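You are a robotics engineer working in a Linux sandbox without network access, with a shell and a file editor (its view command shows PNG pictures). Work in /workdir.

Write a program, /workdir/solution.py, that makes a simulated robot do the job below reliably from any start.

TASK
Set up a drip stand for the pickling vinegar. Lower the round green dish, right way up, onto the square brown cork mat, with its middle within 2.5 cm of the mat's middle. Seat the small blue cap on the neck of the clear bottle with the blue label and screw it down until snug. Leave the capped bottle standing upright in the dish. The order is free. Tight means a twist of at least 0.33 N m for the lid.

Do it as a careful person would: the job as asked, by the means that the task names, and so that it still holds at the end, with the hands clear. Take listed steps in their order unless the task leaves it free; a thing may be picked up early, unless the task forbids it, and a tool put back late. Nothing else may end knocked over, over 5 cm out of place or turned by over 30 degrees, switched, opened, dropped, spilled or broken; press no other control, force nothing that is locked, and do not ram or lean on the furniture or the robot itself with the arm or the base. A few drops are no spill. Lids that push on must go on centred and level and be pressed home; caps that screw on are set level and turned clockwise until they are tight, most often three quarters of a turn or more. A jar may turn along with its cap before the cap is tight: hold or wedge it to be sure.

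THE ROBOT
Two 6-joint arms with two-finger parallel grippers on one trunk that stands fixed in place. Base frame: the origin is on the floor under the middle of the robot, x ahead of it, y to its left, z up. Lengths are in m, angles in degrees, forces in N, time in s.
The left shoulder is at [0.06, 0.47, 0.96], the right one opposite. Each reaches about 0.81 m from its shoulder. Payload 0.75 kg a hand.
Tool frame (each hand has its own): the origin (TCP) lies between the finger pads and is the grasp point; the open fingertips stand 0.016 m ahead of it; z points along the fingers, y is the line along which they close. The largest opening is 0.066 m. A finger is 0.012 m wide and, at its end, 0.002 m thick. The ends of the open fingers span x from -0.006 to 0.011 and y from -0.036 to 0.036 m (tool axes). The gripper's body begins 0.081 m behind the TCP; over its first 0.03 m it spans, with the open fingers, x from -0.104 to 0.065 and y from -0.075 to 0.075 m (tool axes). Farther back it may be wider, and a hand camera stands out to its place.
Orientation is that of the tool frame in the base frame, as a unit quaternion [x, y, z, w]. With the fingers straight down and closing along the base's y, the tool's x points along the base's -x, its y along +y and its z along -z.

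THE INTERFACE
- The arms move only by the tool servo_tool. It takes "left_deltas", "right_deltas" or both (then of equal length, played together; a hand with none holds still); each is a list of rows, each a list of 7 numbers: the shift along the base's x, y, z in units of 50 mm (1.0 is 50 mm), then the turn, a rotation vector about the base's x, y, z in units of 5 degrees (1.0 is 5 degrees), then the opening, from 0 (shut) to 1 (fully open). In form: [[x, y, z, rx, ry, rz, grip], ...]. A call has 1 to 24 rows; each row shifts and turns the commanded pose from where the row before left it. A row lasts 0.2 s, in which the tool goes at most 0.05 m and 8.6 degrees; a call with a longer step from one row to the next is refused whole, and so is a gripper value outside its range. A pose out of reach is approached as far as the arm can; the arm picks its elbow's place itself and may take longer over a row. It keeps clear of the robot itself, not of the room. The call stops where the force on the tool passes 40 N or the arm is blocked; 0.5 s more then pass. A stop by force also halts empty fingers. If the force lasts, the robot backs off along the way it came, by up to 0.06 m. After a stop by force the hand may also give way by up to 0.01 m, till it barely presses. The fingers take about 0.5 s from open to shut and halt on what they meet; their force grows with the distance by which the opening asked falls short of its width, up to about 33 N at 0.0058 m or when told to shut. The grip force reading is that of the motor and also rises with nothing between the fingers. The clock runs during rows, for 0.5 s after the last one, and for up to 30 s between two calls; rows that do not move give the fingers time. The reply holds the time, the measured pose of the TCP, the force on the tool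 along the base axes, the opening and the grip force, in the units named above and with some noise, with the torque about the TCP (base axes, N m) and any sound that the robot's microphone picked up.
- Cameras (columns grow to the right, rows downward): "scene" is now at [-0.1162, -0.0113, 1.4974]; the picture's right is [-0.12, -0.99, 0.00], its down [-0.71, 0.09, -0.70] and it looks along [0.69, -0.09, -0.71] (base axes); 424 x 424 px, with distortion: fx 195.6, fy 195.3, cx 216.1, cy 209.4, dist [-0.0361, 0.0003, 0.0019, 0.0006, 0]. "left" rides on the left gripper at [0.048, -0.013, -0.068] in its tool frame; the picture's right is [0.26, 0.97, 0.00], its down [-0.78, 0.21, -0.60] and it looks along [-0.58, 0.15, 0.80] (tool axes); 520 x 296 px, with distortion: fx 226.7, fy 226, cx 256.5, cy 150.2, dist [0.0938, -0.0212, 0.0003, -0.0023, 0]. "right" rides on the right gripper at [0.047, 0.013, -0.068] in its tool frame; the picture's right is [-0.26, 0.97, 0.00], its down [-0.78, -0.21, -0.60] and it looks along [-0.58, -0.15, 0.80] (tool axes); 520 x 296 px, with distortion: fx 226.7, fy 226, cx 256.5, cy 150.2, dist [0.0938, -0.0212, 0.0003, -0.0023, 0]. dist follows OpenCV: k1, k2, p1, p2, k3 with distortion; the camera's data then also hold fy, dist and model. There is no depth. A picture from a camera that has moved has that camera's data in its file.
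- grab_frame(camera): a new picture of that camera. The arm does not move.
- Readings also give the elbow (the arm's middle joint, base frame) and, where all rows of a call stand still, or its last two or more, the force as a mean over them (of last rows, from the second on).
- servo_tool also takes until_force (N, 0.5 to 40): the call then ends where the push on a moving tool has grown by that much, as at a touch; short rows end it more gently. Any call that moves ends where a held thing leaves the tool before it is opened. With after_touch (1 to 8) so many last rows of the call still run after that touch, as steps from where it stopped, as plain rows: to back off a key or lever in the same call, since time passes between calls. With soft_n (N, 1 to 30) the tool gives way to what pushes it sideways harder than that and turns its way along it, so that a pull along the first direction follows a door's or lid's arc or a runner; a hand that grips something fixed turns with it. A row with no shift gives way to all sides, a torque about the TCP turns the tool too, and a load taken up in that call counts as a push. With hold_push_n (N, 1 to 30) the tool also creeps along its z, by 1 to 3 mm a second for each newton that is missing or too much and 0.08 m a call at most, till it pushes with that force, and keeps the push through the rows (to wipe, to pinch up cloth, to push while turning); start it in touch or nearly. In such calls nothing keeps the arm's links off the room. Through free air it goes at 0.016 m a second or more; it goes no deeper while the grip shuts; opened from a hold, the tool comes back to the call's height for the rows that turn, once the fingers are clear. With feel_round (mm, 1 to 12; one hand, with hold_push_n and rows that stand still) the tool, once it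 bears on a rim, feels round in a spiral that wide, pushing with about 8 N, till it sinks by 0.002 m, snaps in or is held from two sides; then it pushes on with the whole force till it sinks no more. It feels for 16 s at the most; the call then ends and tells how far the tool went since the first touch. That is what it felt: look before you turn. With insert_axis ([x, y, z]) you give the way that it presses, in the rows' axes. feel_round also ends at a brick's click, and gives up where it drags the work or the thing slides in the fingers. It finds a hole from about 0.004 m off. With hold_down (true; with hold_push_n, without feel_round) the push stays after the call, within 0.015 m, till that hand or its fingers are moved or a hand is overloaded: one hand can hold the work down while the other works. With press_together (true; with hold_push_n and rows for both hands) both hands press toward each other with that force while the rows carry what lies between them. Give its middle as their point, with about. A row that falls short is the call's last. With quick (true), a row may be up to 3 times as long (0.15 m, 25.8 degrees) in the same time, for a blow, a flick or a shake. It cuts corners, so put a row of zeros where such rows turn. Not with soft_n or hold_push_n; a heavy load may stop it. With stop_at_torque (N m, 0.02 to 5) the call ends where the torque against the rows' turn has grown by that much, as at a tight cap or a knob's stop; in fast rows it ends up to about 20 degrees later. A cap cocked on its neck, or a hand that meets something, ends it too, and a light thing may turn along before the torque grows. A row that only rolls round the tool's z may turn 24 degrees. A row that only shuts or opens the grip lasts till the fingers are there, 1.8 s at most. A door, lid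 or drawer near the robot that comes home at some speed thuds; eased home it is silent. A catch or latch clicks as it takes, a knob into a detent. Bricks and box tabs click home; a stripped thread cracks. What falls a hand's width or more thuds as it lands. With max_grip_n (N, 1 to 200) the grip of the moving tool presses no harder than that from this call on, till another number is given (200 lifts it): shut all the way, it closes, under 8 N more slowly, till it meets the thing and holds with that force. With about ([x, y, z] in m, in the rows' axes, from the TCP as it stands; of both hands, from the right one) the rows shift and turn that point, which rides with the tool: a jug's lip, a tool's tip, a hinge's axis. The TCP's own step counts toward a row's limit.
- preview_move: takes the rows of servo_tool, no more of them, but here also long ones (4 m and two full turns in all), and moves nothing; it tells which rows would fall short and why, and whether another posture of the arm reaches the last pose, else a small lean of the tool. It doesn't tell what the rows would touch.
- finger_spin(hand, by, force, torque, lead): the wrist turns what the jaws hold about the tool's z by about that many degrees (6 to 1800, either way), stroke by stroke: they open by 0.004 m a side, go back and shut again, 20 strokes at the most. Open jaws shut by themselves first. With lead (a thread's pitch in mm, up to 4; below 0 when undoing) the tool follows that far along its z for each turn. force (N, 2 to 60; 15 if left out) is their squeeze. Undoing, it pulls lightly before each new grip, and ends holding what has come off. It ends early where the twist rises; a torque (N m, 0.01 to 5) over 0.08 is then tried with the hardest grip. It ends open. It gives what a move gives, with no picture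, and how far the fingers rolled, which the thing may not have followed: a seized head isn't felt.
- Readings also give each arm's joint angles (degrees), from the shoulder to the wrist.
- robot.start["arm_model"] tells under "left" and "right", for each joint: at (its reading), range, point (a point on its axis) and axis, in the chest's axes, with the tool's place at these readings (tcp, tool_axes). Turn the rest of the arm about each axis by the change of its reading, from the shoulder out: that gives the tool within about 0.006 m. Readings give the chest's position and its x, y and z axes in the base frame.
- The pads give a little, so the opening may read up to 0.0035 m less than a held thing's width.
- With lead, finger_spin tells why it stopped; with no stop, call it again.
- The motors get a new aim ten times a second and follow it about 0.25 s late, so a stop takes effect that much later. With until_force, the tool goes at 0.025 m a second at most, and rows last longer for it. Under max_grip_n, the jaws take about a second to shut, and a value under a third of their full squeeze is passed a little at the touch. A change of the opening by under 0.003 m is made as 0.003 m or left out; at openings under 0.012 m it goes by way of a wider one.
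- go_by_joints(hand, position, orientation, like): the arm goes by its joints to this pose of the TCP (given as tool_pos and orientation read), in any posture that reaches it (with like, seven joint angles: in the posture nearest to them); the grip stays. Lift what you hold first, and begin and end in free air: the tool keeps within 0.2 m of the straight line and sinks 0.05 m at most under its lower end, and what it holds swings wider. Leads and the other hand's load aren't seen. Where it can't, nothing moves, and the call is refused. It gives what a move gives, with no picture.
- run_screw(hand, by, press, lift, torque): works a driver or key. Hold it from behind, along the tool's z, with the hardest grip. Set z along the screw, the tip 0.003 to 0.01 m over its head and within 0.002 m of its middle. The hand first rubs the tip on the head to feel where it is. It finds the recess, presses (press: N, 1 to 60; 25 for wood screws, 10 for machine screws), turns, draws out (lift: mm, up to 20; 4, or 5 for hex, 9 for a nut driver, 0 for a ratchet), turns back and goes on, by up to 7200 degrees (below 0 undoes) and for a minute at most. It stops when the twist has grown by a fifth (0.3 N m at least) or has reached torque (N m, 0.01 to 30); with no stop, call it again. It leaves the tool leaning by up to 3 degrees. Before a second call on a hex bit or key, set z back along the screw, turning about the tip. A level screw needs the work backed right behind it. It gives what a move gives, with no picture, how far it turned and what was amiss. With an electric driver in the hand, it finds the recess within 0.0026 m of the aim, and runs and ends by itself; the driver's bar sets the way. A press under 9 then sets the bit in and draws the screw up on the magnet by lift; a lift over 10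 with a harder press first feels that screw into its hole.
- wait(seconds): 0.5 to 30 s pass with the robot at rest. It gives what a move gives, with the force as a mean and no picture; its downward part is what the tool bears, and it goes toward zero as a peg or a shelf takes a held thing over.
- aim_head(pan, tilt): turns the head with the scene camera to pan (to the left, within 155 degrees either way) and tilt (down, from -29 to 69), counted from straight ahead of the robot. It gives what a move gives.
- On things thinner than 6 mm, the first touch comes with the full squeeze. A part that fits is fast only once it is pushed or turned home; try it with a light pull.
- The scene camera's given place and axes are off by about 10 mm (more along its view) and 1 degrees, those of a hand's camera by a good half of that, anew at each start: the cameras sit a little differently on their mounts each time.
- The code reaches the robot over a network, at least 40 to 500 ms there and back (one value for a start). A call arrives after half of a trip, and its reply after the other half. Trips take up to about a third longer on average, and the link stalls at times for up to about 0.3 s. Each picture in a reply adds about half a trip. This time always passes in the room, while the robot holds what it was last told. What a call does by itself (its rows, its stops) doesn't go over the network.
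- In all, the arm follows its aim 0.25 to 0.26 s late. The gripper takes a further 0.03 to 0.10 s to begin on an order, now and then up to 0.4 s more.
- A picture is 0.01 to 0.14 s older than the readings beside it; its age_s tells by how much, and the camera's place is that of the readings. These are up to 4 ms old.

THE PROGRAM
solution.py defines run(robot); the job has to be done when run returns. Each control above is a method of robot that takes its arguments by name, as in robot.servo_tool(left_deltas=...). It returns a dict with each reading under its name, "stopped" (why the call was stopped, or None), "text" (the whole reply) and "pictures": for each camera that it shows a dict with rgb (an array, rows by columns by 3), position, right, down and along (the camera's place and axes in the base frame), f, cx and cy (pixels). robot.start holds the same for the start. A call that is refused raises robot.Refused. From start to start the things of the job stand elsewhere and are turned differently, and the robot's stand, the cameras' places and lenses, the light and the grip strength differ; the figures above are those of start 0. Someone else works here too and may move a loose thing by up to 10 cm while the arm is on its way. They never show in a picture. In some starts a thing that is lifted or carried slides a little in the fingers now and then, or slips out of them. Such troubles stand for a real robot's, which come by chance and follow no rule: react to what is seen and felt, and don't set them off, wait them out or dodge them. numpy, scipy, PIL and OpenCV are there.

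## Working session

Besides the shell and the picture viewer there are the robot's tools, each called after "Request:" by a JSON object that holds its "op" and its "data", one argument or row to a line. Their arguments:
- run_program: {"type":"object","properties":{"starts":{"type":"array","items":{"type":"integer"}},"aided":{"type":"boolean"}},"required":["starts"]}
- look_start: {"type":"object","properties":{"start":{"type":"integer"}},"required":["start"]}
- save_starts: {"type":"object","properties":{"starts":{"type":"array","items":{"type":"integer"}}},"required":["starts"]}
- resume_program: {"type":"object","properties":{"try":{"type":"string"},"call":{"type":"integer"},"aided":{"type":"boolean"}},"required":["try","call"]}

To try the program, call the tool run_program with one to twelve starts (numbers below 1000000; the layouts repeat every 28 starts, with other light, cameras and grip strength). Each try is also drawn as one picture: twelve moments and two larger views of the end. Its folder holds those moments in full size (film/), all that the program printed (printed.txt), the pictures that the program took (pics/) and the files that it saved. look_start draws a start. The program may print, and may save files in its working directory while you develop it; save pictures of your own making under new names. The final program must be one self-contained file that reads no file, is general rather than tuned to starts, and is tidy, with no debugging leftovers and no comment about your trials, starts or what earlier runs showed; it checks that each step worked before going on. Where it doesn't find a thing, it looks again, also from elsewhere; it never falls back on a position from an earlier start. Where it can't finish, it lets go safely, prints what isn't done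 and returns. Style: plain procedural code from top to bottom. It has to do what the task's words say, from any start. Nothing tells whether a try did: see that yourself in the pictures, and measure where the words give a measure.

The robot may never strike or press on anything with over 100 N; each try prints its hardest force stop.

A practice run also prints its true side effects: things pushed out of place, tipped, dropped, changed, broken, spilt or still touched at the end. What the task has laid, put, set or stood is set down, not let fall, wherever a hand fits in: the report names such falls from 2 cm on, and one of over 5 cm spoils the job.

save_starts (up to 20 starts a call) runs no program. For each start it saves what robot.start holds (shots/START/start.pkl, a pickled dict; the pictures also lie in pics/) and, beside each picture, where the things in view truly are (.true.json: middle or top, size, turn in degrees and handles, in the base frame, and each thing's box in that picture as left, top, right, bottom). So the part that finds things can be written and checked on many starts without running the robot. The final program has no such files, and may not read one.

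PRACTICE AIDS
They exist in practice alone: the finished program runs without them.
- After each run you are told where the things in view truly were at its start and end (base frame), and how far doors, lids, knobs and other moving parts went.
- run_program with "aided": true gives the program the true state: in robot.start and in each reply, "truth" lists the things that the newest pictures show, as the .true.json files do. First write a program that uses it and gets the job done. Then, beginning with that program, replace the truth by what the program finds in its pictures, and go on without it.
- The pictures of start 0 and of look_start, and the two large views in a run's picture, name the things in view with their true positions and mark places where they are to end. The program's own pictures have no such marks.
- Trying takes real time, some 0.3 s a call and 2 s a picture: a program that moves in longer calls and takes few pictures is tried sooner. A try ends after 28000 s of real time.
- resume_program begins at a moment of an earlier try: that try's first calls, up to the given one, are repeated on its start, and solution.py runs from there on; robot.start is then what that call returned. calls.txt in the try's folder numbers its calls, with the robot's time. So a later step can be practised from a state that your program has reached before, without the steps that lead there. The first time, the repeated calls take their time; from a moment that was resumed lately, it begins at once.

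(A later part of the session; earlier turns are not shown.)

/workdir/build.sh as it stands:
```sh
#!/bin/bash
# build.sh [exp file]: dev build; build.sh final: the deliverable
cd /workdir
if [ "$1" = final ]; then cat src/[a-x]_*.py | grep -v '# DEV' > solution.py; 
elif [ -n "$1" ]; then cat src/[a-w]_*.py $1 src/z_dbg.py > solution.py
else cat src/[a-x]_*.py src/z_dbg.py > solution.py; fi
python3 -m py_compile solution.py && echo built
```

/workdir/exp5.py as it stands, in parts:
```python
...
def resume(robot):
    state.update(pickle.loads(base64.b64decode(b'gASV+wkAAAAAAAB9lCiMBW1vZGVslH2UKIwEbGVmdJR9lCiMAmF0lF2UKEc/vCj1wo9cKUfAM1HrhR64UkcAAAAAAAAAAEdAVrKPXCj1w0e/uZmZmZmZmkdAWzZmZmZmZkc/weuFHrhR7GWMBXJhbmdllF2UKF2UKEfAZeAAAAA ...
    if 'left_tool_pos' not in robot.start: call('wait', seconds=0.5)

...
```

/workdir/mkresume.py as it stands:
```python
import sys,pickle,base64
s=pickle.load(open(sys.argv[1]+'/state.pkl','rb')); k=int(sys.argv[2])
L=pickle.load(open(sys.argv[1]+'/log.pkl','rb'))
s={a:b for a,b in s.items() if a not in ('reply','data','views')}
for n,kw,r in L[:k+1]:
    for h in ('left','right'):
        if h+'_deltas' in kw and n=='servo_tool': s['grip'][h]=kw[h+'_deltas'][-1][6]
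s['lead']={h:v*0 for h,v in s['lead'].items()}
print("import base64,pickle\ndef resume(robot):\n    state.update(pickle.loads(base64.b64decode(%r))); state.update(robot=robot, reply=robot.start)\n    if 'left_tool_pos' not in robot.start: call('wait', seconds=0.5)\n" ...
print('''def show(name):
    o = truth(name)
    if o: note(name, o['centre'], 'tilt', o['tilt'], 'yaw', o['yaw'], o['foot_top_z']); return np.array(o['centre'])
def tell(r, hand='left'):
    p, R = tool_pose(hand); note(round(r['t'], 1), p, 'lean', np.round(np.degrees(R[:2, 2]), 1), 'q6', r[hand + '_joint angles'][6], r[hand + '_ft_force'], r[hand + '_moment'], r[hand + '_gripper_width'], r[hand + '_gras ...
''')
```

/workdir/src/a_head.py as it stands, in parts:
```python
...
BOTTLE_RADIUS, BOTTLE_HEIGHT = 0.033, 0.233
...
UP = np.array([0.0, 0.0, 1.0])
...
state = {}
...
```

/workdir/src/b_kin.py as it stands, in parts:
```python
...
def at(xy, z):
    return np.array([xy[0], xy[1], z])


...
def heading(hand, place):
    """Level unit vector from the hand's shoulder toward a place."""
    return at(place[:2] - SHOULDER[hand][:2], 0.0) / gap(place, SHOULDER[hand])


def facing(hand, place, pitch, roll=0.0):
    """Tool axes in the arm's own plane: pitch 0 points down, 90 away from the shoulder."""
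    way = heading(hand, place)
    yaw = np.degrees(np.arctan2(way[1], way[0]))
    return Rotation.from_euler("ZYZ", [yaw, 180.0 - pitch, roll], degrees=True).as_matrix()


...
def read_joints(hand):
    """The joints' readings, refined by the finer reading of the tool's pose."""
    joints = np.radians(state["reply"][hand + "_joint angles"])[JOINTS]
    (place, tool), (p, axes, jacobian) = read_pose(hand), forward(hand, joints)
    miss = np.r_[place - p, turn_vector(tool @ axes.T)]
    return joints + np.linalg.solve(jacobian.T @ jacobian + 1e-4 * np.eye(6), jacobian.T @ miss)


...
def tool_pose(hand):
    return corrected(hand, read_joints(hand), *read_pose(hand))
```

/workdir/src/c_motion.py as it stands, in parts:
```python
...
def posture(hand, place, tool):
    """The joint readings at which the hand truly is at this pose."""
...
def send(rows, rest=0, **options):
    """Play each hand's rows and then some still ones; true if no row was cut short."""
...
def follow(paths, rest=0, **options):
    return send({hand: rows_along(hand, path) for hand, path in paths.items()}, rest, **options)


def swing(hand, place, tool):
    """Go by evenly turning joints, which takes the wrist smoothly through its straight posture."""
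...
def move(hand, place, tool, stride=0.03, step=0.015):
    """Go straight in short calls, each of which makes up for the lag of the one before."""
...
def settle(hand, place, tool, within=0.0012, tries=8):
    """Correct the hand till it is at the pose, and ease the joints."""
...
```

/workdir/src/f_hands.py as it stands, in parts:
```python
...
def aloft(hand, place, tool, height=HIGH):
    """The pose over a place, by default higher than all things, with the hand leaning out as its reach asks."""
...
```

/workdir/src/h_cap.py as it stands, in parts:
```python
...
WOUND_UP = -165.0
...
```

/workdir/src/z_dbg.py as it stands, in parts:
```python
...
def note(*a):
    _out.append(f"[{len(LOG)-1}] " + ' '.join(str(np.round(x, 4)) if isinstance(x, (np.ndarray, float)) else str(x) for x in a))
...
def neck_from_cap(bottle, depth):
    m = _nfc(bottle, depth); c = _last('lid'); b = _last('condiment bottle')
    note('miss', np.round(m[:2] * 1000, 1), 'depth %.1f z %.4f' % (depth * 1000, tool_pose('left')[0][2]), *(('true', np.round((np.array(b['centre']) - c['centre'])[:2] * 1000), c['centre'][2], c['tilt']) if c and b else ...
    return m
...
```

```bash
cd /workdir && cat src/d_calib.py; grep -nE 'miss|   cap|seat_cap|SETBACK|STOP' runs/020_start14/notes.txt | cut -c1-170 | head -70
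```

```text
# ---------------------------------------------------------------- cameras and their calibration

CELL = 0.002
GRID = np.stack(np.meshgrid(np.arange(0.18, 0.86, CELL), np.arange(-0.66, 0.72, CELL), [TOP],
                            indexing="ij"), -1)[:, :, 0]
CAMERAS = ("left", "right", "scene")


def modelled_pose(view):
    """The camera's place and axes: as given, with the joints' and the mount's offsets put in."""
    place, axes = view["given"]
    if view["camera"] in HANDS:
        place, axes = corrected(view["camera"], view["joints"], place, axes)
    mount = state["mounts"][view["camera"]]
    return place + axes @ mount[:3], axes @ turn(mount[3:])


def as_view(camera, picture):
    axes = Rotation.from_matrix(np.column_stack([picture["right"], picture["down"], picture["along"]])).as_matrix()
    place, joints = np.array(picture["position"]), None
    if camera in HANDS:
        tool_place, tool = read_pose(camera)
        place, joints = tool_place + tool @ CAMERA_ON_HAND[camera], read_joints(camera)
    view = {"camera": camera, "rgb": np.ascontiguousarray(picture["rgb"]), "given": (place, axes), "joints": joints,
            "focal": np.array([picture["f"], picture.get("fy", picture["f"])]),
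            "centre": np.array([picture["cx"], picture["cy"]]),
            "dist": np.array(picture.get("dist", np.zeros(5)), float)}
    view["place"], view["axes"] = modelled_pose(view)
    return view


def look(camera):
    return as_view(camera, call("grab_frame", camera=camera)["pictures"][camera])


def project(view, points):
    """Pixels (column, row) of points; far outside the picture for those it cannot show."""
    local = (points - view["place"]) @ view["axes"]
    depth = np.maximum(local[..., 2], 1e-6)
    x, y = local[..., 0] / depth, local[..., 1] / depth
    unseen = x * x + y * y > 3.0
    x, y = np.where(unseen, 0.0, x), np.where(unseen, 0.0, y)
    k1, k2, p1, p2, k3 = view["dist"]
    r2 = x * x + y * y
    gain = 1 + r2 * (k1 + r2 * (k2 + r2 * k3))
    pixels = np.stack([x * gain + 2 * p1 * x * y + p2 * (r2 + 2 * x * x),
                       y * gain + 2 * p2 * x * y + p1 * (r2 + 2 * y * y)], -1)
    return np.where(unseen[..., None], -1e4, pixels * view["focal"] + view["centre"])


def sample(image, pixels, outside=0.0):
    """The image's values at an array of pixels of any shape."""
    flat = pixels.reshape(-1, 2).astype(np.float32)
    padded = np.zeros((len(flat) // 1024 + 1, 1024, 2), np.float32)
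    padded.reshape(-1, 2)[:len(flat)] = flat
    values = cv2.remap(image, padded, None, cv2.INTER_LINEAR, borderValue=[outside] * 4)
    return values.reshape(-1, *image.shape[2:])[:len(flat)].reshape(pixels.shape[:-1] + image.shape[2:])


def blur(image, sigma):
    return cv2.GaussianBlur(image, (0, 0), sigma)


def grain_from_above(view):
    """The counter's grain redrawn from above with even contrast, and where it is usable."""
    red, green, blue = np.moveaxis(blur(view["rgb"].astype(np.float32), 2.0) + 1.0, -1, 0)
    stone = (red > 60) & (green > 0.6 * red) & (green < 1.08 * red) & (blue < 1.05 * red)
    stone = cv2.erode(stone.astype(np.float32), np.ones((5, 5), np.uint8))
    pixels = project(view, GRID)
    footprint = ((GRID - view["place"]) ** 2).sum(-1) / (view["place"][2] - TOP) / view["focal"][0]
    usable = ((sample(stone, pixels) > 0.9) & (footprint < 0.011)).astype(np.float32)
    grey = sample(blur(np.log(view["rgb"].astype(np.float32).mean(2) + 10.0), 0.5), pixels) * usable
    grain = usable * (blur(grey, 1.0) / (blur(usable, 1.0) + 1e-4) - blur(grey, 3.5) / (blur(usable, 3.5) + 1e-4))
    return grain / np.sqrt(blur(grain * grain, 5.0) / (blur(usable, 5.0) + 1e-3) + 1e-5), usable


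def match_grain(first, second, reach, half=12):
    """Rays of two views, each in its camera's axes, that meet the same spots of the counter."""
    (a, usable_a), (b, usable_b) = first["grain"], second["grain"]
    size = 2 * half + 1
    good = (cv2.blur(usable_a, (size, size)) > 0.9) & (cv2.blur(usable_b, (size, size)) > (0.9 if reach < 6 else 0.5))
    b = cv2.copyMakeBorder(b, reach, reach, reach, reach, cv2.BORDER_CONSTANT, value=0)
    found = []
    for i, j in np.argwhere(good[half:-half:half, half:-half:half]) * half:
        score = cv2.matchTemplate(b[i:i + size + 2 * reach, j:j + size + 2 * reach],
                                  a[i:i + size, j:j + size], cv2.TM_CCORR) / size ** 2
        r, c = np.unravel_index(score.argmax(), score.shape)
        if score[r, c] > 0.3 and min(r, c) > 0 and max(r, c) < 2 * reach:
            dr, dc = [0.5 * (s[0] - s[2]) / (s[0] - 2 * s[1] + s[2] - 1e-9)
                      for s in (score[r - 1:r + 2, c], score[r, c - 1:c + 2])]
            found.append([i, j, i + r + dr - reach, j + c + dc - reach])
    if len(found) < 10:
        return None
    cells = np.array(found, float) + half
    _, agree = cv2.findHomography(cells[:, :2], cells[:, 2:], cv2.RANSAC, 1.5 if reach > 5 else 1.0)
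    if agree is None or agree.sum() < min(16, max(10, 0.5 * len(cells))):
        return None
    rays = []
    for view, spots in ((first, cells[agree.ravel() > 0, :2]), (second, cells[agree.ravel() > 0, 2:])):
        local = (GRID[0, 0] + np.c_[spots * CELL, np.zeros(len(spots))] - view["place"]) @ view["axes"]
        rays.append(local / local[:, 2:])
    return rays


def transfer_error(first, second, rays_a, rays_b):
    """Pixel errors of matches carried over the counter, with their Jacobian in both poses."""
    way = rays_a @ first["axes"].T
    way *= ((TOP - first["place"][2]) / way[:, 2])[:, None]
    slide = np.eye(3) - (way / way[:, 2:])[:, :, None] * UP
    back = first["place"] + way - second["place"]
    local = back @ second["axes"]
    rays = local / local[:, 2:]
    lens = (np.eye(3)[:2] - rays[:, :2, None] * UP) / local[:, 2, None, None] @ second["axes"].T
    jacobian = np.concatenate([lens @ slide, -lens @ slide @ skew(way), -lens, lens @ skew(back)], 2)
    return (rays - rays_b)[:, :2] * second["focal"][0], jacobian * second["focal"][0]


def adjust(views, matches):
    """Fit the views' poses, the joints' offsets and the cameras' mounts to the matches."""
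    hand_spread = np.r_[np.radians([1.2, 0.4, 0.6, 3.0, 2.0, 3.0]), [0.005] * 3, np.radians([0.4] * 3)]
    spread = np.r_[hand_spread, hand_spread, [1e-6] * 6, [0.008] * 3, np.radians([0.8] * 3)]
    size = 36 + 6 * len(views)
    for sweep in range(7):
        known = np.concatenate([np.r_[state["offsets"][c], state["mounts"][c]] for c in CAMERAS])
        normal, slope = np.zeros((size, size)), np.zeros(size)
        normal[:36, :36], slope[:36] = np.diag(spread ** -2.0), known * spread ** -2.0
        for i, view in enumerate(views):
            camera = view["camera"]
            place, axes = modelled_pose(view)
            jacobian = np.zeros((6, 18))
            if camera in HANDS:
                tool, _, arm = forward(camera, view["joints"] + state["offsets"][camera])
                jacobian[:, :6] = -np.vstack([arm[:3] - skew(place - tool) @ arm[3:], arm[3:]])
            jacobian[:3, 6:9] = jacobian[3:, 9:12] = -axes
            jacobian[:, 12:] = np.eye(6)
            miss = np.r_[view["place"] - place, turn_vector(view["axes"] @ axes.T)]
            weight = np.repeat([0.0005, np.radians(0.06)], 3) ** -2.0
            weight /= 1.0 + miss ** 2 @ weight / 30.0
            index = np.r_[12 * CAMERAS.index(camera) + np.arange(12), 36 + 6 * i + np.arange(6)]
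            normal[np.ix_(index, index)] += jacobian.T * weight @ jacobian
            slope[index] += jacobian.T * weight @ miss
        for i, j, rays_i, rays_j in matches:
            miss, jacobian = transfer_error(views[i], views[j], rays_i, rays_j)
            error = np.linalg.norm(miss, axis=1) / 0.4
            weight = 0.4 ** -2.0 / (1.0 + (error / 3.0 if sweep < 3 else error ** 2 / 2.0))
            index = 36 + np.r_[6 * i + np.arange(6), 6 * j + np.arange(6)]
            normal[np.ix_(index, index)] += np.einsum("n,nka,nkb->ab", weight, jacobian, jacobian)
            slope[index] += np.einsum("n,nka,nk->a", weight, jacobian, miss)
        change = -np.linalg.solve(normal, slope)
        for camera, values in zip(CAMERAS, (known + change[:36]).reshape(3, 12)):
            state["offsets"][camera], state["mounts"][camera] = values[:6], values[6:]
        for view, values in zip(views, change[36:].reshape(-1, 6)):
            view["place"], view["axes"] = view["place"] + values[:3], turn(values[3:]) @ view["axes"]


def fit_views(views):
    """Calibrate on these views; returns how many of each camera's views could be tied in."""
    for reach in (32, 10, 3, 3):
        for view in views:
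            view["grain"] = grain_from_above(view)
        pairs = set()
        for i, view in enumerate(views):
            shared = [np.vdot(view["grain"][1], other["grain"][1]) * (other is not view) for other in views]
            for j in np.argsort(shared)[-5:]:
                pairs.add(tuple(sorted((i, j), key=lambda k: (views[k]["place"][2], k))))
        matches = [(i, j, *rays) for i, j in sorted(pairs)
                   if i != j and (rays := match_grain(views[i], views[j], reach))]
        adjust(views, matches)
    tied = {k for match in matches for k in match[:2]}
    return {camera: sum(views[k]["camera"] == camera for k in tied) for camera in CAMERAS}


def calibrate():
    """Photograph the counter from several postures, high over the things, and fit the errors."""
    state.update(offsets={camera: np.zeros(6) for camera in CAMERAS}, mounts={camera: np.zeros(6) for camera in CAMERAS})
    views = [as_view(camera, picture) for camera, picture in state["reply"]["pictures"].items()]
    for x, y, z, pitch, roll in ((0.41, 0.47, 1.10, 0, 70), (0.41, 0.47, 1.10, 0, -70), (0.40, 0.47, 1.11, 45, 0),
                                 (0.30, 0.40, 1.22, 15, 50), (0.44, 0.22, 1.23, 30, 30), (0.42, 0.22, 1.23, 20, -40),
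                                 (0.33, 0.30, 1.21, 3, 0), (0.30, 0.47, 1.20, 0, 0)):
        goals = {}
        for hand, side in zip(HANDS, (1.0, -1.0)):
            place = np.array([x, side * y, z])
            goals[hand] = straight(hand, place, facing(hand, place, pitch, side * roll))
        follow(goals, rest=4)
        views += [look(hand) for hand in HANDS]
    views.append(look("scene"))
    tied = fit_views(views)
    if min(tied["left"], tied["right"]) < 5 or not tied["scene"]:
        raise Setback("the cameras could not be calibrated on the counter")
    balance_colours(views)


def begin(robot):
    state.clear()
    state.update(robot=robot, reply=robot.start, model=robot.start["arm_model"],
                 grip={hand: 1.0 for hand in HANDS}, lead={hand: np.zeros(6) for hand in HANDS},
                 held={hand: None for hand in HANDS}, seen={},
                 offsets={camera: np.zeros(6) for camera in CAMERAS},
                 mounts={camera: np.zeros(6) for camera in CAMERAS})


37:[156] > seat_cap
39:[162] miss [  5.9 -10.4] depth 21.0 z 1.1810 true [  5. -10.] 1.17 0
40:[167]    cap [-3.  1.] 1.152 1 0 z 1.1634
42:[167] miss [-5.   4.3] depth 21.0 z 1.1634 true [-3.  1.] 1.152 1
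44:[172] miss [ 4.5 -2.3] depth 21.0 z 1.1701 true [ 4. -3.] 1.159 0
46:[176] miss [0.6 1.1] depth 21.0 z 1.1696 true [0. 0.] 1.158 0
48:[181] miss [-0.4 -0.3] depth 21.0 z 1.1663 true [-2. -1.] 1.155 0
49:[185]    cap [-1.  0.] 1.152 0 0 z 1.1635
50:[187]    cap [-1.  0.] 1.152 0 0 z 1.1634
52:[193] miss [-0.8  0.6] depth 20.4 z 1.1786 true [-1. -1.] 1.167 0
54:[197] miss [1.1 0.9] depth 20.4 z 1.1677 true [0. 0.] 1.156 0
56:[200] miss [-0.7 -0.4] depth 20.4 z 1.1668 true [-1. -1.] 1.155 0
57:[204]    cap [ 0. -2.] 1.152 0 0 z 1.1630
58:[206]    cap [ 1. -3.] 1.152 1 0 z 1.1631
60:[212] miss [-2.2 -0.3] depth 20.1 z 1.1748 true [-2. -1.] 1.164 0
62:[216] miss [-0.8  0.4] depth 20.1 z 1.1665 true [-1. -1.] 1.155 0
63:[220]    cap [ 1. -2.] 1.152 0 0 z 1.1632
64:[222]    cap [ 2. -3.] 1.152 1 0 z 1.1629
66:[228] miss [-0.6 -0.2] depth 19.9 z 1.1751 true [-1. -1.] 1.164 0
68:[232] miss [0.5 0.2] depth 19.9 z 1.1681 true [0. 0.] 1.157 0
69:[237]    cap [ 0. -2.] 1.152 0 1 z 1.1634
70:[239]    cap [-4. -3.] 1.152 1 2 z 1.1635
71:[240] !! SETBACK in seat_cap the cap does not go on the neck
72:[240] !! SETBACK in put_cap_on the cap does not go on the neck
94:[315] > seat_cap
96:[324] miss [ 2.9 -9.4] depth 21.6 z 1.1806 true [  3. -11.] 1.168 0
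98:[329] miss [1.3 0.8] depth 21.6 z 1.1686 true [ 1. -1.] 1.157 0
100:[332] miss [ 0.1 -0.6] depth 21.6 z 1.1703 true [ 0. -2.] 1.158 0
101:[337]    cap [ 0. -1.] 1.152 0 0 z 1.1639
102:[339]    cap [ 1. -2.] 1.152 1 0 z 1.1639
104:[345] miss [-9.1  6.9] depth 20.9 z 1.1750 true [-2.  1.] 1.163 0
106:[350] miss [ 9.2 -6.7] depth 20.9 z 1.1764 true [ 9. -8.] 1.164 0
107:[355]    cap [ 0. -1.] 1.152 1 0 z 1.1644
109:[355] miss [-7.   4.2] depth 20.9 z 1.1644 true [ 0. -1.] 1.152 1
111:[358] miss [ 7.  -4.1] depth 20.9 z 1.1698 true [ 7. -5.] 1.158 0
113:[362] miss [ 0.  -0.2] depth 20.9 z 1.1693 true [ 0. -1.] 1.157 0
114:[367]    cap [ 0. -2.] 1.152 0 0 z 1.1642
115:[369]    cap [ 1. -2.] 1.152 1 0 z 1.1639
117:[373] miss [0.3 0. ] depth 20.9 z 1.1814 true [ 0. -1.] 1.169 0
119:[377] miss [-8.3  5.7] depth 20.9 z 1.1666 true [-1.  0.] 1.153 0
121:[382] miss [ 7.1 -5. ] depth 20.9 z 1.1683 true [ 7. -6.] 1.156 0
122:[387]    cap [-1.  0.] 1.152 1 0 z 1.1646
124:[387] miss [-8.1  4.8] depth 20.9 z 1.1646 true [-1.  0.] 1.152 1
126:[391] miss [-7.2  5.7] depth 20.9 z 1.1677 true [ 8. -6.] 1.155 0
127:[398]    cap [ 15. -12.] 1.152 0 0 z 1.1641
128:[400]    cap [20. -7.] 1.151 3 0 z 1.1634
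130:[406] miss [ 14.1 -11.1] depth 20.4 z 1.1780 true [ 15. -12.] 1.167 1
132:[411] miss [-7.   5.6] depth 20.4 z 1.1667 true [-1.  1.] 1.155 1
134:[416] miss [ 7.4 -7.4] depth 20.4 z 1.1712 true [ 8. -8.] 1.159 1
136:[419] miss [0.9 0.4] depth 20.4 z 1.1681 true [1. 0.] 1.156 1
137:[424]    cap [ 1. -1.] 1.15 1 0 z 1.1620
138:[426]    cap [-1. -1.] 1.141 0 0 z 1.1519
```

```bash
cd /workdir && for s in 7 17; do echo == $s; grep -E 'miss|   cap|seat_cap|SETBACK|STOP|turn ' runs/020_start$s/notes.txt | cut -c1-150 | head -24; done; sed -n 150,175p runs/020_start14/calls.txt | cut -c1-150
```

```text
== 7
[67] > seat_cap
[73] miss [ 5.8 -5.6] depth 20.0 z 1.1807 true [ 5. -5.] 1.17 0
[76] miss [-0.2  0. ] depth 20.0 z 1.1676 true [-1.  0.] 1.157 0
[81]    cap [-1.  1.] 1.152 0 0 z 1.1625
[83]    cap [-1.  1.] 1.143 0 0 z 1.1542
[94] turn 210.0 tw 0.03 rise -0.04 z 1.1587 0.0306 0.0492 rel 164.0 byaw 3.0 tilt 0 1 z 1.146 1.027
[96] turn 216.0 tw -0.03 rise -0.03 z 1.1588 0.0306 0.0492 rel 170.0 byaw 3.0 tilt 0 1 z 1.146 1.027
[98] turn 222.0 tw 0.06 rise -0.01 z 1.1589 0.0306 0.0492 rel 177.0 byaw 3.0 tilt 0 1 z 1.146 1.027
[100] turn 228.0 tw 0.04 rise -0.01 z 1.1590 0.0306 0.0492 rel 182.0 byaw 3.0 tilt 0 1 z 1.146 1.027
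[102] turn 234.0 tw 0.07 rise 0.03 z 1.1589 0.0306 0.0492 rel 188.0 byaw 3.0 tilt 0 1 z 1.146 1.027
[104] turn 240.0 tw 0.07 rise 0.03 z 1.1579 0.0306 0.0492 rel 194.0 byaw 3.0 tilt 0 1 z 1.145 1.027
[106] turn 246.0 tw 0.07 rise 0.04 z 1.1579 0.0306 0.0492 rel 201.0 byaw 3.0 tilt 0 1 z 1.145 1.027
[108] turn 252.0 tw -0.01 rise 0.01 z 1.1581 0.0306 0.0492 rel 206.0 byaw 3.0 tilt 0 1 z 1.145 1.027
[110] turn 258.0 tw -0.01 rise -0.01 z 1.1582 0.0306 0.0492 rel 212.0 byaw 3.0 tilt 0 1 z 1.145 1.027
[112] turn 264.0 tw 0.08 rise -0.01 z 1.1579 0.0306 0.0492 rel 218.0 byaw 3.0 tilt 0 1 z 1.145 1.027
[114] turn 270.0 tw 0.07 rise 0.02 z 1.1576 0.0306 0.0492 rel 225.0 byaw 3.0 tilt 0 1 z 1.145 1.027
[116] turn 276.0 tw -0.01 rise 0.02 z 1.1576 0.0306 0.049 rel 231.0 byaw 3.0 tilt 0 1 z 1.145 1.027
[118] turn 282.0 tw -0.00 rise -0.01 z 1.1577 0.0306 0.049 rel 237.0 byaw 3.0 tilt 0 1 z 1.145 1.027
[120] turn 288.0 tw 0.09 rise -0.00 z 1.1580 0.0306 0.049 rel 243.0 byaw 3.0 tilt 0 1 z 1.145 1.027
[122] turn 294.0 tw 0.05 rise 0.02 z 1.1585 0.0306 0.049 rel 249.0 byaw 3.0 tilt 0 1 z 1.146 1.027
[124] turn 300.0 tw 0.07 rise 0.04 z 1.1586 0.0306 0.049 rel 255.0 byaw 3.0 tilt 0 1 z 1.146 1.027
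[126] turn 306.0 tw 0.01 rise 0.02 z 1.1584 0.0306 0.049 rel 260.0 byaw 3.0 tilt 0 1 z 1.146 1.027
[128] turn 312.0 tw -0.01 rise -0.01 z 1.1583 0.0306 0.049 rel 267.0 byaw 3.0 tilt 0 1 z 1.145 1.027
[130] turn 318.0 tw 0.05 rise -0.01 z 1.1565 0.0306 0.049 rel 273.0 byaw 3.0 tilt 0 1 z 1.144 1.027
== 17
[139] > seat_cap
[145] miss [10.   0.7] depth 20.4 z 1.1794 true [8. 1.] 1.167 0
[150] miss [ 0.3 -2.1] depth 20.4 z 1.1695 true [-2. -2.] 1.158 0
[155] miss [0.1 0.6] depth 20.4 z 1.1670 true [-1.  1.] 1.155 0
[159]    cap [-1.  1.] 1.148 0 0 z 1.1601
[161]    cap [0. 0.] 1.14 0 0 z 1.1525
[174] turn 210.0 tw 0.06 rise -0.02 z 1.1512 0.0299 0.0478 rel 287.0 byaw 145.0 tilt 1 2 z 1.139 1.027
[176] turn 216.0 tw 0.03 rise -0.01 z 1.1510 0.0299 0.0478 rel 293.0 byaw 145.0 tilt 1 1 z 1.139 1.027
[178] turn 222.0 tw 0.04 rise -0.01 z 1.1510 0.0299 0.0476 rel 299.0 byaw 145.0 tilt 1 1 z 1.139 1.027
[180] turn 228.0 tw 0.09 rise 0.00 z 1.1508 0.0299 0.0476 rel 304.0 byaw 144.0 tilt 1 1 z 1.139 1.027
[182] turn 234.0 tw 0.08 rise 0.02 z 1.1507 0.0299 0.0475 rel 310.0 byaw 144.0 tilt 1 1 z 1.138 1.027
[184] turn 240.0 tw 0.11 rise 0.04 z 1.1507 0.0299 0.0475 rel 316.0 byaw 144.0 tilt 1 1 z 1.138 1.027
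[186] turn 246.0 tw 0.02 rise 0.02 z 1.1506 0.0299 0.0475 rel 322.0 byaw 144.0 tilt 1 1 z 1.138 1.027
[188] turn 252.0 tw 0.06 rise 0.02 z 1.1504 0.0299 0.0474 rel 328.0 byaw 144.0 tilt 1 1 z 1.138 1.027
[190] turn 258.0 tw 0.01 rise -0.02 z 1.1504 0.0299 0.0474 rel 334.0 byaw 144.0 tilt 1 1 z 1.138 1.027
[192] turn 264.0 tw 0.16 rise 0.03 z 1.1504 0.0299 0.0473 rel 339.0 byaw 144.0 tilt 1 1 z 1.138 1.027
[194] turn 270.0 tw 0.28 rise 0.10 z 1.1503 0.0299 0.0472 rel 344.0 byaw 143.0 tilt 1 1 z 1.138 1.027
[196] turn 272.0 tw 0.40 rise 0.23 z 1.1503 0.0298 0.047 rel 345.0 byaw 143.0 tilt 1 1 z 1.138 1.027
[198] turn 274.0 tw 0.31 rise 0.28 z 1.1501 0.0299 0.047 rel 347.0 byaw 143.0 tilt 1 1 z 1.138 1.027
[200] turn 276.0 tw 0.35 rise 0.30 z 1.1503 0.0298 0.047 rel 349.0 byaw 143.0 tilt 1 1 z 1.138 1.027
[202] turn 278.0 tw 0.39 rise 0.30 z 1.1503 0.0298 0.047 rel 349.0 byaw 142.0 tilt 1 1 z 1.138 1.027
[204] turn 280.0 tw 0.51 rise 0.37 z 1.1501 0.0298 0.0469 rel 351.0 byaw 142.0 tilt 1 1 z 1.138 1.027
[206] turn 282.0 tw 0.47 rise 0.41 z 1.1502 0.0298 0.0469 rel 353.0 byaw 142.0 tilt 1 1 z 1.138 1.027
[208] turn 284.0 tw 0.56 rise 0.46 z 1.1503 0.0298 0.0469 rel 354.0 byaw 142.0 tilt 1 1 z 1.138 1.027
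150 184.1 s servo_tool
151 184.9 s servo_tool
152 185.7 s servo_tool
153 186.5 s servo_tool
154 187.3 s servo_tool
155 187.4 s grab_frame
156 188.8 s servo_tool
157 194.2 s servo_tool
158 198.4 s servo_tool
159 199.4 s servo_tool
160 200.2 s servo_tool
161 201.0 s servo_tool
162 201.1 s grab_frame
163 201.9 s servo_tool
164 202.7 s servo_tool
165 203.5 s servo_tool
166 204.3 s servo_tool
167 204.4 s grab_frame
168 205.3 s servo_tool
169 206.1 s servo_tool
170 206.9 s servo_tool
171 207.7 s servo_tool
172 207.8 s grab_frame
173 208.7 s servo_tool
174 209.5 s servo_tool
175 210.3 s servo_tool
```

```bash
cd /workdir && python3 mkresume.py runs/020_start14 156 > /tmp/res14.py && cat /tmp/res14.py > exp.py && cat >> exp.py <<'EOF'
def rim(depth):
    p, R = tool_pose('left'); return p + R[:, 2] * depth
def run(robot):
    resume(robot)
    state['held'] = {'left': {'name': 'cap', 'least': .026}, 'right': {'name': 'bottle', 'least': .034}}
    bottle = np.array([.390, .2208, .91]); depth = .021
    tool = facing("left", bottle, 0.0, WOUND_UP)
    swing("left", *aloft("left", bottle - heading("left", bottle) * 0.04, tool))
    neck = bottle + UP * BOTTLE_HEIGHT
    rng = np.random.default_rng(1)
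    for k in range(22):
        hover = neck + UP * (depth + .016) - tool[:, 0] * .005
        move('left', hover, tool); settle('left', hover, tool, .002, 2)
        miss = neck_from_cap(bottle, depth)
        neck = at(rim(depth) + miss, neck[2])
        off = np.zeros(3) if k < 6 else np.r_[rng.uniform(-.0015, .0015, 2), 0]
        note('AIM', k, np.round(neck[:2] * 1000, 1), np.round(off[:2] * 1000, 1))
        zs = [rim(depth)[2]]
        while True:
            goal = posture('left', at(neck + off, zs[-1] + depth - .002), tool)
            follow({'left': [goal]})
            r = rim(depth); zs.append(r[2])
            note('  st', np.round((r - neck) * 1000, 1), np.round(np.degrees(read_joints('left') - goal), 2), state['reply']['left_ft_force'])
            if r[2] < neck[2] - .005: note('RES in'); break
            if r[2] < neck[2] + .004 and zs[-3] - zs[-1] < .001: note('RES blocked'); break
        move('left', tool_pose('left')[0] + UP * .012, tool)
EOF
./build.sh exp.py
```

```text
built
```

Request:
{"op": "resume_program", "data": {
  "try": "020_start14",
  "call": 156,
  "aided": true
}}

```text
start 14: the program ran to its end; ended at 440 s after 315 calls; force stops 0; side effects: vinegar bottle is still touched; vinegar bottle/cap is still touched; picture: runs/021_start14/film.png
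truly, at the start (base frame, m): nut dish middle [0.54, -0.202, 0.93], turned 165.0 degrees; cork trivet middle [0.473, 0.001, 0.913], turned -86.0 degrees; condiment bottle middle [0.599, 0.233, 1.026], turned 104.0 degrees; nut dish top [0.54, -0.202, 0.914], turned 165.0 degrees; apple ring middle [0.41, -0.58, 0.913], turned -90.0 degrees; popping corn cup middle [0.44, 0.65, 0.94], turned -90.0 degrees; apple ring middle [0.485, -0.58, 0.913], turned -90.0 degrees; lid middle [0.47, 0.27, 0.919], turned -90.0 degrees; apple ring middle [0.56, -0.58, 0.913], turned -90.0 degrees
truly, at the end (base frame, m): nut dish middle [0.54, -0.202, 0.93], turned 165.0 degrees; cork trivet middle [0.473, 0.001, 0.913], turned -86.0 degrees; condiment bottle middle [0.395, 0.224, 1.027], turned 84.0 degrees; nut dish top [0.54, -0.202, 0.914], turned 165.0 degrees; lid middle [0.395, 0.222, 1.157], turned 50.0 degrees; tongs middle [0.686, 0.003, 0.925], turned -80.0 degrees; jar cabinet right drawer middle [0.562, 0.424, 0.755], slid to 0.0 (shut 0.0, open 0.368)
truly, parts that move: jar cabinet right drawer slides from 0 (shut) to 368 (open) mm: 0 at the start, 0 to 0 on the way, 0 at the end; window cabinet right drawer slides from 0 (shut) to 368 (open) mm: 0 at the start, 0 to 0 on the way, 0 at the end; popper hood turns from 0 (shut) to 100 (open) degrees: -0 at the start, -0 to -0 on the way, -0 at the end; window cabinet left drawer slides from 0 (shut) to 368 (open) mm: 0 at the start, 0 to 0 on the way, 0 at the end
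```

```bash
cd /workdir && cat runs/021_start14/printed.txt | tail -5; sed -n 1,48p runs/021_start14/notes.txt | cut -c1-130; echo; grep -E -B2 'RES' runs/021_start14/notes.txt | grep -v '^--' | cut -c1-40 | paste - - - | head -30; grep AIM runs/021_start14/notes.txt
```

```text
[6] see ring left [0.389  0.2211 0.91  ] fit 0.55 err [-6.  -2.9] tilt 0 foot 0.91
[6] miss [ 2.6 -2.7] depth 21.0 z 1.1812 true [ 3. -3.] 1.169 0
[6] AIM 0 [390.5 221. ] [0. 0.]
[7]   st [-0.3 -0.1 13.1] [-0.    0.03  0.42  0.08 -0.05 -0.01] [-16.8, 13.9, -18.7]
[8]   st [ 1.8 -1.7  9.1] [ 0.11  1.01 -1.17 -0.16  0.6  -0.04] [20.4, -15.5, 17.2]
[9]   st [-0.4  0.6  7.8] [-0.06  0.01 -0.18  0.07  0.24  0.28] [18.7, -15.9, 16.3]
[10]   st [-0.4  0.1  6.8] [-0.11 -0.32  0.28  0.28 -0.28  0.1 ] [19.8, -14.5, 16.1]
[11]   st [0.3 0.3 3.8] [-0.04 -0.2   0.53 -0.03 -0.37 -0.36] [6.0, -3.6, 8.7]
[12]   st [ 0.2 -0.2  2. ] [ 0.07  0.26 -0.45 -0.14  0.3   0.08] [19.3, -13.1, 15.0]
[13]   st [-0.4  0.3 -0.3] [ 0.11 -0.03  0.1  -0.24  0.07  0.16] [19.3, -14.1, 16.0]
[14]   st [ 0.1  0.2 -0.6] [-0.   -0.2  -0.05 -0.07 -0.12  0.01] [17.8, -14.6, 16.8]
[15]   st [-0.5  0.2 -1. ] [-0.07 -0.36  0.21  0.19 -0.25  0.06] [14.3, -9.6, 23.7]
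[15] RES blocked
[21] see ring left [0.3893 0.2208 0.91  ] fit 0.57 err [-5.7 -2.2] tilt 0 foot 0.91
[21] miss [ 1.9 -3.3] depth 21.0 z 1.1744 true [ 2. -4.] 1.163 1
[21] AIM 1 [390.9 220.7] [0. 0.]
[22]   st [-0.   0.1  5.7] [-0.   -0.26  0.99 -0.02 -0.53 -0.1 ] [1.3, -0.4, 4.0]
[23]   st [ 0.7 -0.7  5. ] [ 0.03  0.61 -1.24 -0.04  0.72  0.09] [18.3, -15.5, 14.3]
[24]   st [ 0.5 -0.   3.3] [-0.07 -0.02 -0.02  0.06 -0.11  0.18] [18.3, -14.9, 16.5]
[25]   st [-0.3  1.   1.7] [-0.16  0.02 -0.13  0.15  0.28  0.04] [20.9, -16.0, 16.7]
[26]   st [-0.4 -0.8 -1.1] [ 0.1   0.14 -0.05  0.04  0.1  -0.13] [20.2, -15.1, 15.1]
[27]   st [ 0.2 -0.5 -2.9] [ 0.01  0.37 -0.61  0.05  0.43 -0.19] [18.3, -15.4, 15.4]
[28]   st [ 0.4  0.1 -4.7] [ 0.1  -0.25  0.34 -0.3  -0.41  0.16] [18.6, -15.6, 14.9]
[29]   st [ 0.2  0.  -9.6] [ 0.07 -0.29  1.04 -0.2  -0.73  0.13] [14.2, -12.3, 13.3]
[29] RES in
[33] see ring left [0.389  0.2208 0.91  ] fit 0.59 err [-6.  -2.2] tilt 0 foot 0.91
[33] miss [ 2.  -2.9] depth 21.0 z 1.1807 true [ 2. -4.] 1.169 0
[33] AIM 2 [390.2 220.7] [0. 0.]
[34]   st [-0.4  1.  14.4] [-0.08 -0.42  0.72 -0.   -0.36 -0.28] [-14.7, 12.3, -14.4]
[35]   st [ 0.7 -1.3 13.9] [ 0.12  0.22 -0.68 -0.08  0.07 -0.26] [16.6, -12.9, 15.9]
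[36]   st [ 1.1  1.  11.7] [-0.16  0.33 -0.49 -0.08  0.36  0.24] [8.5, -5.7, 4.7]
[37]   st [ 1.2 -0.2  6.1] [-0.09  0.36  0.24  0.03 -0.05  0.22] [21.1, -14.7, 17.1]
[38]   st [-0.1 -0.7  4.9] [-0.02  0.44 -0.88  0.24  0.6   0.27] [19.6, -15.0, 17.1]
[39]   st [-1.  -0.2  3.2] [ 0.12 -0.06  0.05 -0.01  0.1  -0.18] [18.7, -15.9, 16.9]
[40]   st [0.6 0.4 0. ] [-0.01 -0.36  0.8  -0.17 -0.68 -0.32] [19.2, -15.7, 15.8]
[41]   st [ 0.8  0.6 -0. ] [-0.04 -0.04 -0.36 -0.19  0.05 -0.35] [16.7, -13.2, 13.3]
[42]   st [-0.1  0.6 -0.8] [-0.02 -0.47  0.47 -0.09 -0.46  0.4 ] [16.0, -10.3, 25.0]
[42] RES blocked
[47] see ring left [0.3893 0.2208 0.91  ] fit 0.56 err [-5.7 -2.2] tilt 0 foot 0.91
[47] miss [ 2.9 -3.2] depth 21.0 z 1.1782 true [ 3. -4.] 1.167 0
[47] AIM 3 [390.7 220.5] [0. 0.]
[48]   st [ 0.2  0.3 13. ] [-0.11  0.03 -0.23  0.14  0.12 -0.33] [-15.8, 13.1, -16.8]
[49]   st [-0.2 -1.  10.8] [ 0.1   0.5  -0.76  0.07  0.56  0.21] [17.2, -12.7, 16.2]
[50]   st [ 0.5 -0.5  6.4] [ 0.08  0.09  0.38 -0.16 -0.24  0.15] [19.0, -16.8, 17.8]
[51]   st [1.1 0.  4.6] [-0.13  0.24 -0.42  0.07  0.13  0.09] [19.4, -15.2, 16.8]
[52]   st [-0.8  0.2  2.3] [ 0.08 -0.42  0.71 -0.05 -0.42  0.14] [19.9, -15.6, 16.0]
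[53]   st [-0.1  0.  -0.9] [-0.01  0.01  0.25  0.04 -0.07 -0.25] [13.1, -11.4, 21.6]
[54]   st [-0.8  0.4 -0.6] [ 0.04 -0.2  -0.19 -0.04  0.13 -0.2 ] [19.3, -14.4, 16.2]

[14]   st [ 0.1  0.2 -0.6] [-0.   -0.2  	[15]   st [-0.5  0.2 -1. ] [-0.07 -0.36 	[15] RES blocked
[28]   st [ 0.4  0.1 -4.7] [ 0.1  -0.25 	[29]   st [ 0.2  0.  -9.6] [ 0.07 -0.29 	[29] RES in
[41]   st [ 0.8  0.6 -0. ] [-0.04 -0.04 	[42]   st [-0.1  0.6 -0.8] [-0.02 -0.47 	[42] RES blocked
[54]   st [-0.8  0.4 -0.6] [ 0.04 -0.2  	[55]   st [-0.8  0.5 -0.9] [-0.01 -0.57 	[55] RES blocked
[70]   st [-0.4  0.3 -4.4] [ 0.11 -0.09 	[71]   st [ 0.4 -0.7 -7. ] [ 0.09  0.12 	[71] RES in
[84]   st [-0.2  0.6 -0.7] [-0.04 -0.04 	[85]   st [-0.3  0.5 -0.5] [-0.04 -0.53 	[85] RES blocked
[98]   st [-0.   1.5 -0.8] [-0.04 -0.23 	[99]   st [-1.2  2.1 -0.9] [-0.02 -0.6  	[99] RES blocked
[112]   st [-1.1  2.1 -0.7] [-0.09 -0.02	[113]   st [-1.2  2.2 -0.9] [-0.05 -0.59	[113] RES blocked
[127]   st [-0.8  0.1 -1.3] [ 0.07 -0.26	[128]   st [-0.8  0.1 -1.3] [ 0.01 -0.22	[128] RES blocked
[143]   st [ 1.7 -0.6 -4.1] [-0.11  0.43	[144]   st [ 0.7 -0.4 -6.1] [ 0.12 -0.56	[144] RES in
[158]   st [-0.3 -1.7 -4.3] [-0.08  0.14	[159]   st [-0.  -1.4 -7.8] [-0.02 -0.14	[159] RES in
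[169]   st [0.7 0.4 2.1] [ 0.03  0.48 -1	[170]   st [0.  0.3 1.4] [ 0.06 -0.16 -0	[170] RES blocked
[184]   st [-1.2  1.9 -0.7] [-0.03 -0.55	[185]   st [-1.2  1.9 -0.9] [-0.08 -0.64	[185] RES blocked
[198]   st [-0.9  0.2 -0.7] [ 0.07 -0.11	[199]   st [-0.6  0.  -1.1] [-0.11 -0.26	[199] RES blocked
[213]   st [-1.3  0.6 -0.8] [-0.11 -0.37	[214]   st [-1.2  0.6 -1. ] [-0.12 -0.36	[214] RES blocked
[228]   st [-0.9 -0.2 -3.9] [-0.13 -0.06	[229]   st [-1.2 -0.6 -5.5] [-0.01  0.06	[229] RES in
[242]   st [ 0.8 -1.2 -3.3] [ 0.05  0.14	[243]   st [ 0.9 -1.1 -6.4] [ 0.03 -0.06	[243] RES in
[256]   st [-0.2  1.9 -0.8] [ 0.07 -0.49	[257]   st [-1.2  2.9 -0.9] [-0.01 -0.27	[257] RES blocked
[269]   st [ 1.3  1.5 -0.6] [-0.08 -0.11	[270]   st [ 1.4  1.5 -0.8] [-0.11 -0.6 	[270] RES blocked
[283]   st [-0.7 -0.5 -3. ] [-0.02 -0.12	[284]   st [ 0.6 -0.7 -8.4] [-0.03  0.04	[284] RES in
[297]   st [-1.7  1.6 -0.5] [ 0.09  0.09	[298]   st [-1.9  1.8 -0.8] [ 0.11 -0.3 	[298] RES blocked
[313]   st [ 0.1 -0.3 -4.4] [-0.05 -0.05	[314]   st [-0.2 -1.7 -5.9] [ 0.19  0.12	[314] RES in
[6] AIM 0 [390.5 221. ] [0. 0.]
[21] AIM 1 [390.9 220.7] [0. 0.]
[33] AIM 2 [390.2 220.7] [0. 0.]
[47] AIM 3 [390.7 220.5] [0. 0.]
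[59] AIM 4 [391.1 220.5] [0. 0.]
[75] AIM 5 [391.  220.8] [0. 0.]
[89] AIM 6 [390.9 221. ] [0.  1.4]
[103] AIM 7 [390.9 221. ] [-1.1  1.3]
[117] AIM 8 [390.9 220.6] [-0.6 -0.2]
[134] AIM 9 [390.4 221.1] [ 1.  -0.3]
[148] AIM 10 [390.7 221.2] [ 0.1 -1.4]
[163] AIM 11 [390.7 221.2] [0.8 0.1]
[175] AIM 12 [390.8 220.8] [-0.5  0.9]
[189] AIM 13 [390.9 221.3] [-0.6 -0.1]
[205] AIM 14 [390.9 221. ] [-1.1 -0.3]
[218] AIM 15 [391.2 221. ] [-0.9 -0.7]
[233] AIM 16 [390.9 221. ] [ 0.8 -0.7]
[247] AIM 17 [391.2 221. ] [-0.   1.4]
[261] AIM 18 [390.6 220.9] [1.4 0.7]
[274] AIM 19 [390.9 221.3] [ 0.1 -0.7]
[288] AIM 20 [390.6 221.3] [-1.   1.4]
[302] AIM 21 [390.7 221.5] [ 0.  -1.2]
```

```bash
cd /workdir && cat /tmp/res14.py > exp.py && cat >> exp.py <<'EOF'
def rim(depth):
    p, R = tool_pose('left'); return p + R[:, 2] * depth
def run(robot):
    resume(robot)
    state['held'] = {'left': {'name': 'cap', 'least': .026}, 'right': {'name': 'bottle', 'least': .034}}
    bottle = np.array([.390, .2208, .91]); depth = .021
    tool = facing("left", bottle, 0.0, WOUND_UP)
    swing("left", *aloft("left", bottle - heading("left", bottle) * 0.04, tool))
    neck = bottle + UP * BOTTLE_HEIGHT
    rng = np.random.default_rng(1)
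    way = heading('left', bottle); A = np.array([way, np.cross(UP, way), UP])
    for k in range(18):
        hover = neck + UP * (depth + .017) - tool[:, 0] * .005
        move('left', hover, tool); settle('left', hover, tool, .002, 2)
        if k == 0:
            miss = neck_from_cap(bottle, depth)
            neck = at(rim(depth) + miss + [.0002, -.0009, 0], neck[2])
        gain = (1.0, .7, .5)[k % 3]
        note('AIM', k, gain)
        follow({'left': [posture('left', neck + UP * (depth + .013), tool)]})
        zs = [rim(depth)[2]]; out = [np.round(A @ (rim(depth) - neck) * 1000, 1)]
        while True:
            e = neck - rim(depth)
            row = np.r_[e[:2] * gain, -.0025, 0, 0, 0] / .05
            send({'left': [row / 2] * 2})
            r = rim(depth); zs.append(r[2])
            out.append(np.round(A @ (r - neck) * 1000, 1))
            if r[2] < neck[2] - .005: res = 'in'; break
            if len(zs) > 2 and r[2] < neck[2] + .003 and zs[-3] - zs[-1] < .001: res = 'blocked'; break
        note(res, ' '.join('(%.1f %.1f|%.1f)' % tuple(o) for o in out), np.round(np.degrees(tool_pose('left')[1][:2, 2]), 1))
        move('left', tool_pose('left')[0] + UP * .012, tool)
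EOF
./build.sh exp.py
```

```text
built
```

Request:
{"op": "resume_program", "data": {
  "try": "020_start14",
  "call": 156
}}

```text
start 14: the program ran to its end; ended at 341 s after 158 calls; force stops 0; side effects: vinegar bottle is still touched; vinegar bottle/cap is still touched; picture: runs/022_start14/film.png
truly, at the start (base frame, m): nut dish middle [0.54, -0.202, 0.93], turned 165.0 degrees; cork trivet middle [0.473, 0.001, 0.913], turned -86.0 degrees; condiment bottle middle [0.599, 0.233, 1.026], turned 104.0 degrees; nut dish top [0.54, -0.202, 0.914], turned 165.0 degrees; apple ring middle [0.41, -0.58, 0.913], turned -90.0 degrees; popping corn cup middle [0.44, 0.65, 0.94], turned -90.0 degrees; apple ring middle [0.485, -0.58, 0.913], turned -90.0 degrees; lid middle [0.47, 0.27, 0.919], turned -90.0 degrees; apple ring middle [0.56, -0.58, 0.913], turned -90.0 degrees
truly, at the end (base frame, m): nut dish middle [0.54, -0.202, 0.93], turned 165.0 degrees; cork trivet middle [0.473, 0.001, 0.913], turned -86.0 degrees; condiment bottle middle [0.394, 0.224, 1.027], turned 81.0 degrees; nut dish top [0.54, -0.202, 0.914], turned 165.0 degrees; lid middle [0.392, 0.225, 1.166], turned 50.0 degrees; tongs middle [0.686, 0.003, 0.925], turned -80.0 degrees; jar cabinet right drawer middle [0.562, 0.424, 0.755], slid to 0.0 (shut 0.0, open 0.368)
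truly, parts that move: jar cabinet right drawer slides from 0 (shut) to 368 (open) mm: 0 at the start, 0 to 0 on the way, 0 at the end; popper hood turns from 0 (shut) to 100 (open) degrees: -0 at the start, -0 to -0 on the way, -0 at the end; popper switch turns from 0 (shut) to 60 (open) degrees: 0 at the start, 0 to 0 on the way, 0 at the end
```

```bash
cd /workdir && d=$(ls -d runs/*_start14 | tail -1); tail -5 $d/printed.txt; grep -v AIM $d/notes.txt | cut -c1-220
```

```text
[6] see ring left [0.3897 0.2211 0.91  ] fit 0.55
[6] miss [ 4.8 -4.4] depth 21.0 z 1.1849
[11] blocked (1.7 0.1|8.7) (4.2 -0.2|3.4) (2.2 -0.7|-0.7) (-0.5 -0.6|-0.8) (-1.0 -0.7|-0.8) [ 0.2 -0.2]
[21] blocked (-1.8 -0.3|13.6) (-1.1 -0.4|13.2) (1.0 -0.4|9.2) (2.4 -0.6|2.8) (2.6 -0.5|-0.8) (0.8 -1.1|-0.9) (-0.5 -0.9|-0.8) [-0.1  0. ]
[30] blocked (-0.9 1.6|12.2) (1.8 -0.0|11.2) (3.6 0.0|3.7) (3.7 -0.0|-0.7) (1.9 -0.5|-0.6) (0.2 -0.9|-0.7) [ 0.4 -0.3]
[38] blocked (0.2 0.8|11.3) (4.0 0.8|0.4) (1.9 0.2|-0.9) (-0.9 -0.3|-0.8) (-1.4 -0.3|-0.8) [-0.1  0.1]
[47] blocked (-0.5 0.7|13.2) (0.8 -0.0|9.7) (2.5 0.0|1.5) (1.9 -0.3|-0.9) (0.9 -0.4|-0.9) (-1.2 -0.6|-0.8) [ 0. -0.]
[56] blocked (-1.3 0.4|13.6) (0.1 -0.0|11.2) (2.1 -0.1|3.4) (3.1 -0.3|-1.1) (2.1 -0.3|-1.0) (0.3 -0.2|-0.9) [-0.1  0.1]
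[67] blocked (-2.5 0.1|16.2) (-0.3 -0.1|14.6) (2.7 -0.1|10.2) (4.1 -0.3|0.2) (0.8 -0.5|-0.8) (-0.5 -0.7|-1.1) (-1.5 -0.5|-0.9) [ 0.5 -0.3]
[76] blocked (-1.3 -0.4|14.4) (0.4 -0.4|9.8) (2.5 -0.6|2.1) (1.9 -0.9|-1.1) (0.9 -0.6|-1.0) (-0.7 -0.8|-0.9) [-0.3 -0.1]
[84] blocked (-0.3 1.0|10.7) (1.5 0.7|5.1) (3.2 0.4|-0.9) (2.2 -0.1|-1.1) (-0.1 -0.5|-1.0) [-0.3  0.2]
[92] blocked (0.8 0.2|11.8) (2.7 -0.7|3.3) (3.0 -0.8|-1.3) (-0.5 -0.9|-1.0) (-1.1 -0.9|-0.9) [-0.1 -0.2]
[99] blocked (1.6 0.8|10.8) (4.3 0.1|-1.2) (2.8 0.1|-1.1) (0.8 -0.7|-0.9) [-0.4  0.1]
[107] blocked (-0.1 0.6|11.8) (1.4 0.3|6.3) (2.6 0.1|-1.0) (1.7 -0.1|-1.0) (0.0 -0.3|-0.9) [ 0. -0.]
[116] blocked (-0.9 -0.2|12.9) (0.4 -0.1|9.6) (3.1 -0.2|0.1) (2.1 -0.5|-1.0) (-1.0 -0.6|-1.1) (-1.0 -0.6|-1.1) [-0.1 -0.1]
[124] blocked (0.7 0.5|11.4) (4.2 -0.7|7.7) (4.6 -0.9|-1.0) (0.7 -0.9|-1.1) (-0.5 -0.8|-0.9) [-0.4 -0.1]
[132] blocked (-1.2 0.2|13.9) (1.2 -0.2|8.4) (3.4 -0.5|-1.2) (2.9 -0.5|-1.2) (0.8 -0.9|-1.0) [-0.2  0.1]
[141] blocked (-0.8 0.4|15.7) (0.6 -0.3|12.9) (2.3 -0.5|5.3) (3.3 -0.5|-0.8) (-0.5 -0.7|-1.2) (-1.1 -0.7|-1.1) [ 0.1 -0.3]
[149] blocked (0.8 0.3|12.9) (2.6 -0.8|8.1) (3.8 -0.8|-0.9) (1.0 -1.0|-1.0) (-0.6 -1.1|-0.9) [0.4 0. ]
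[157] blocked (0.6 0.8|13.4) (2.3 0.4|6.3) (3.6 0.3|-1.2) (2.0 -0.1|-1.1) (-0.1 -0.4|-1.1) [-0.3  0.2]
```

```bash
cd /workdir && cat /tmp/res14.py > exp.py && cat >> exp.py <<'EOF'
def rim(depth):
    p, R = tool_pose('left'); return p + R[:, 2] * depth
def run(robot):
    resume(robot)
    state['held'] = {'left': {'name': 'cap', 'least': .026}, 'right': {'name': 'bottle', 'least': .034}}
    bottle = np.array([.390, .2208, .91]); depth = .021
    tool = facing("left", bottle, 0.0, WOUND_UP)
    swing("left", *aloft("left", bottle - heading("left", bottle) * 0.04, tool))
    neck = bottle + UP * BOTTLE_HEIGHT
    way = heading('left', bottle); A = np.array([way, np.cross(UP, way), UP])
    for k in range(24):
        hover = neck + UP * (depth + .014) - tool[:, 0] * .003
        move('left', hover, tool); settle('left', hover, tool, .002, 2)
        if k == 0:
            miss = neck_from_cap(bottle, depth)
            neck = at(rim(depth) + miss + [.0002, -.0009, 0], neck[2])
        var = k % 3
        zs = [rim(depth)[2]]; out = []
        while True:
            here, axes = tool_pose('left')
            e = neck - rim(depth)
            if var == 0: goal = posture('left', at(neck, here[2] - .002), tool)
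            elif var == 1: goal = posture('left', at(here + e, here[2] - .002), axes)
            else:
                goal = posture('left', at(here + e * .6, here[2] - .0015), axes)
            follow({'left': [goal]})
            r = rim(depth); zs.append(r[2])
            out.append(np.round(A @ (r - neck) * 1000, 1))
            if r[2] < neck[2] - .005: res = 'in'; break
            if len(zs) > 2 and r[2] < neck[2] + .001 and zs[-3] - zs[-1] < .001: res = 'blocked'; break
        note(var, res, ' '.join('(%.1f %.1f|%.0f)' % tuple(o) for o in out if o[2] > -2), np.round(np.degrees(tool_pose('left')[1][:2, 2]), 1))
        move('left', tool_pose('left')[0] + UP * .012, tool)
EOF
./build.sh exp.py
```

```text
built
```

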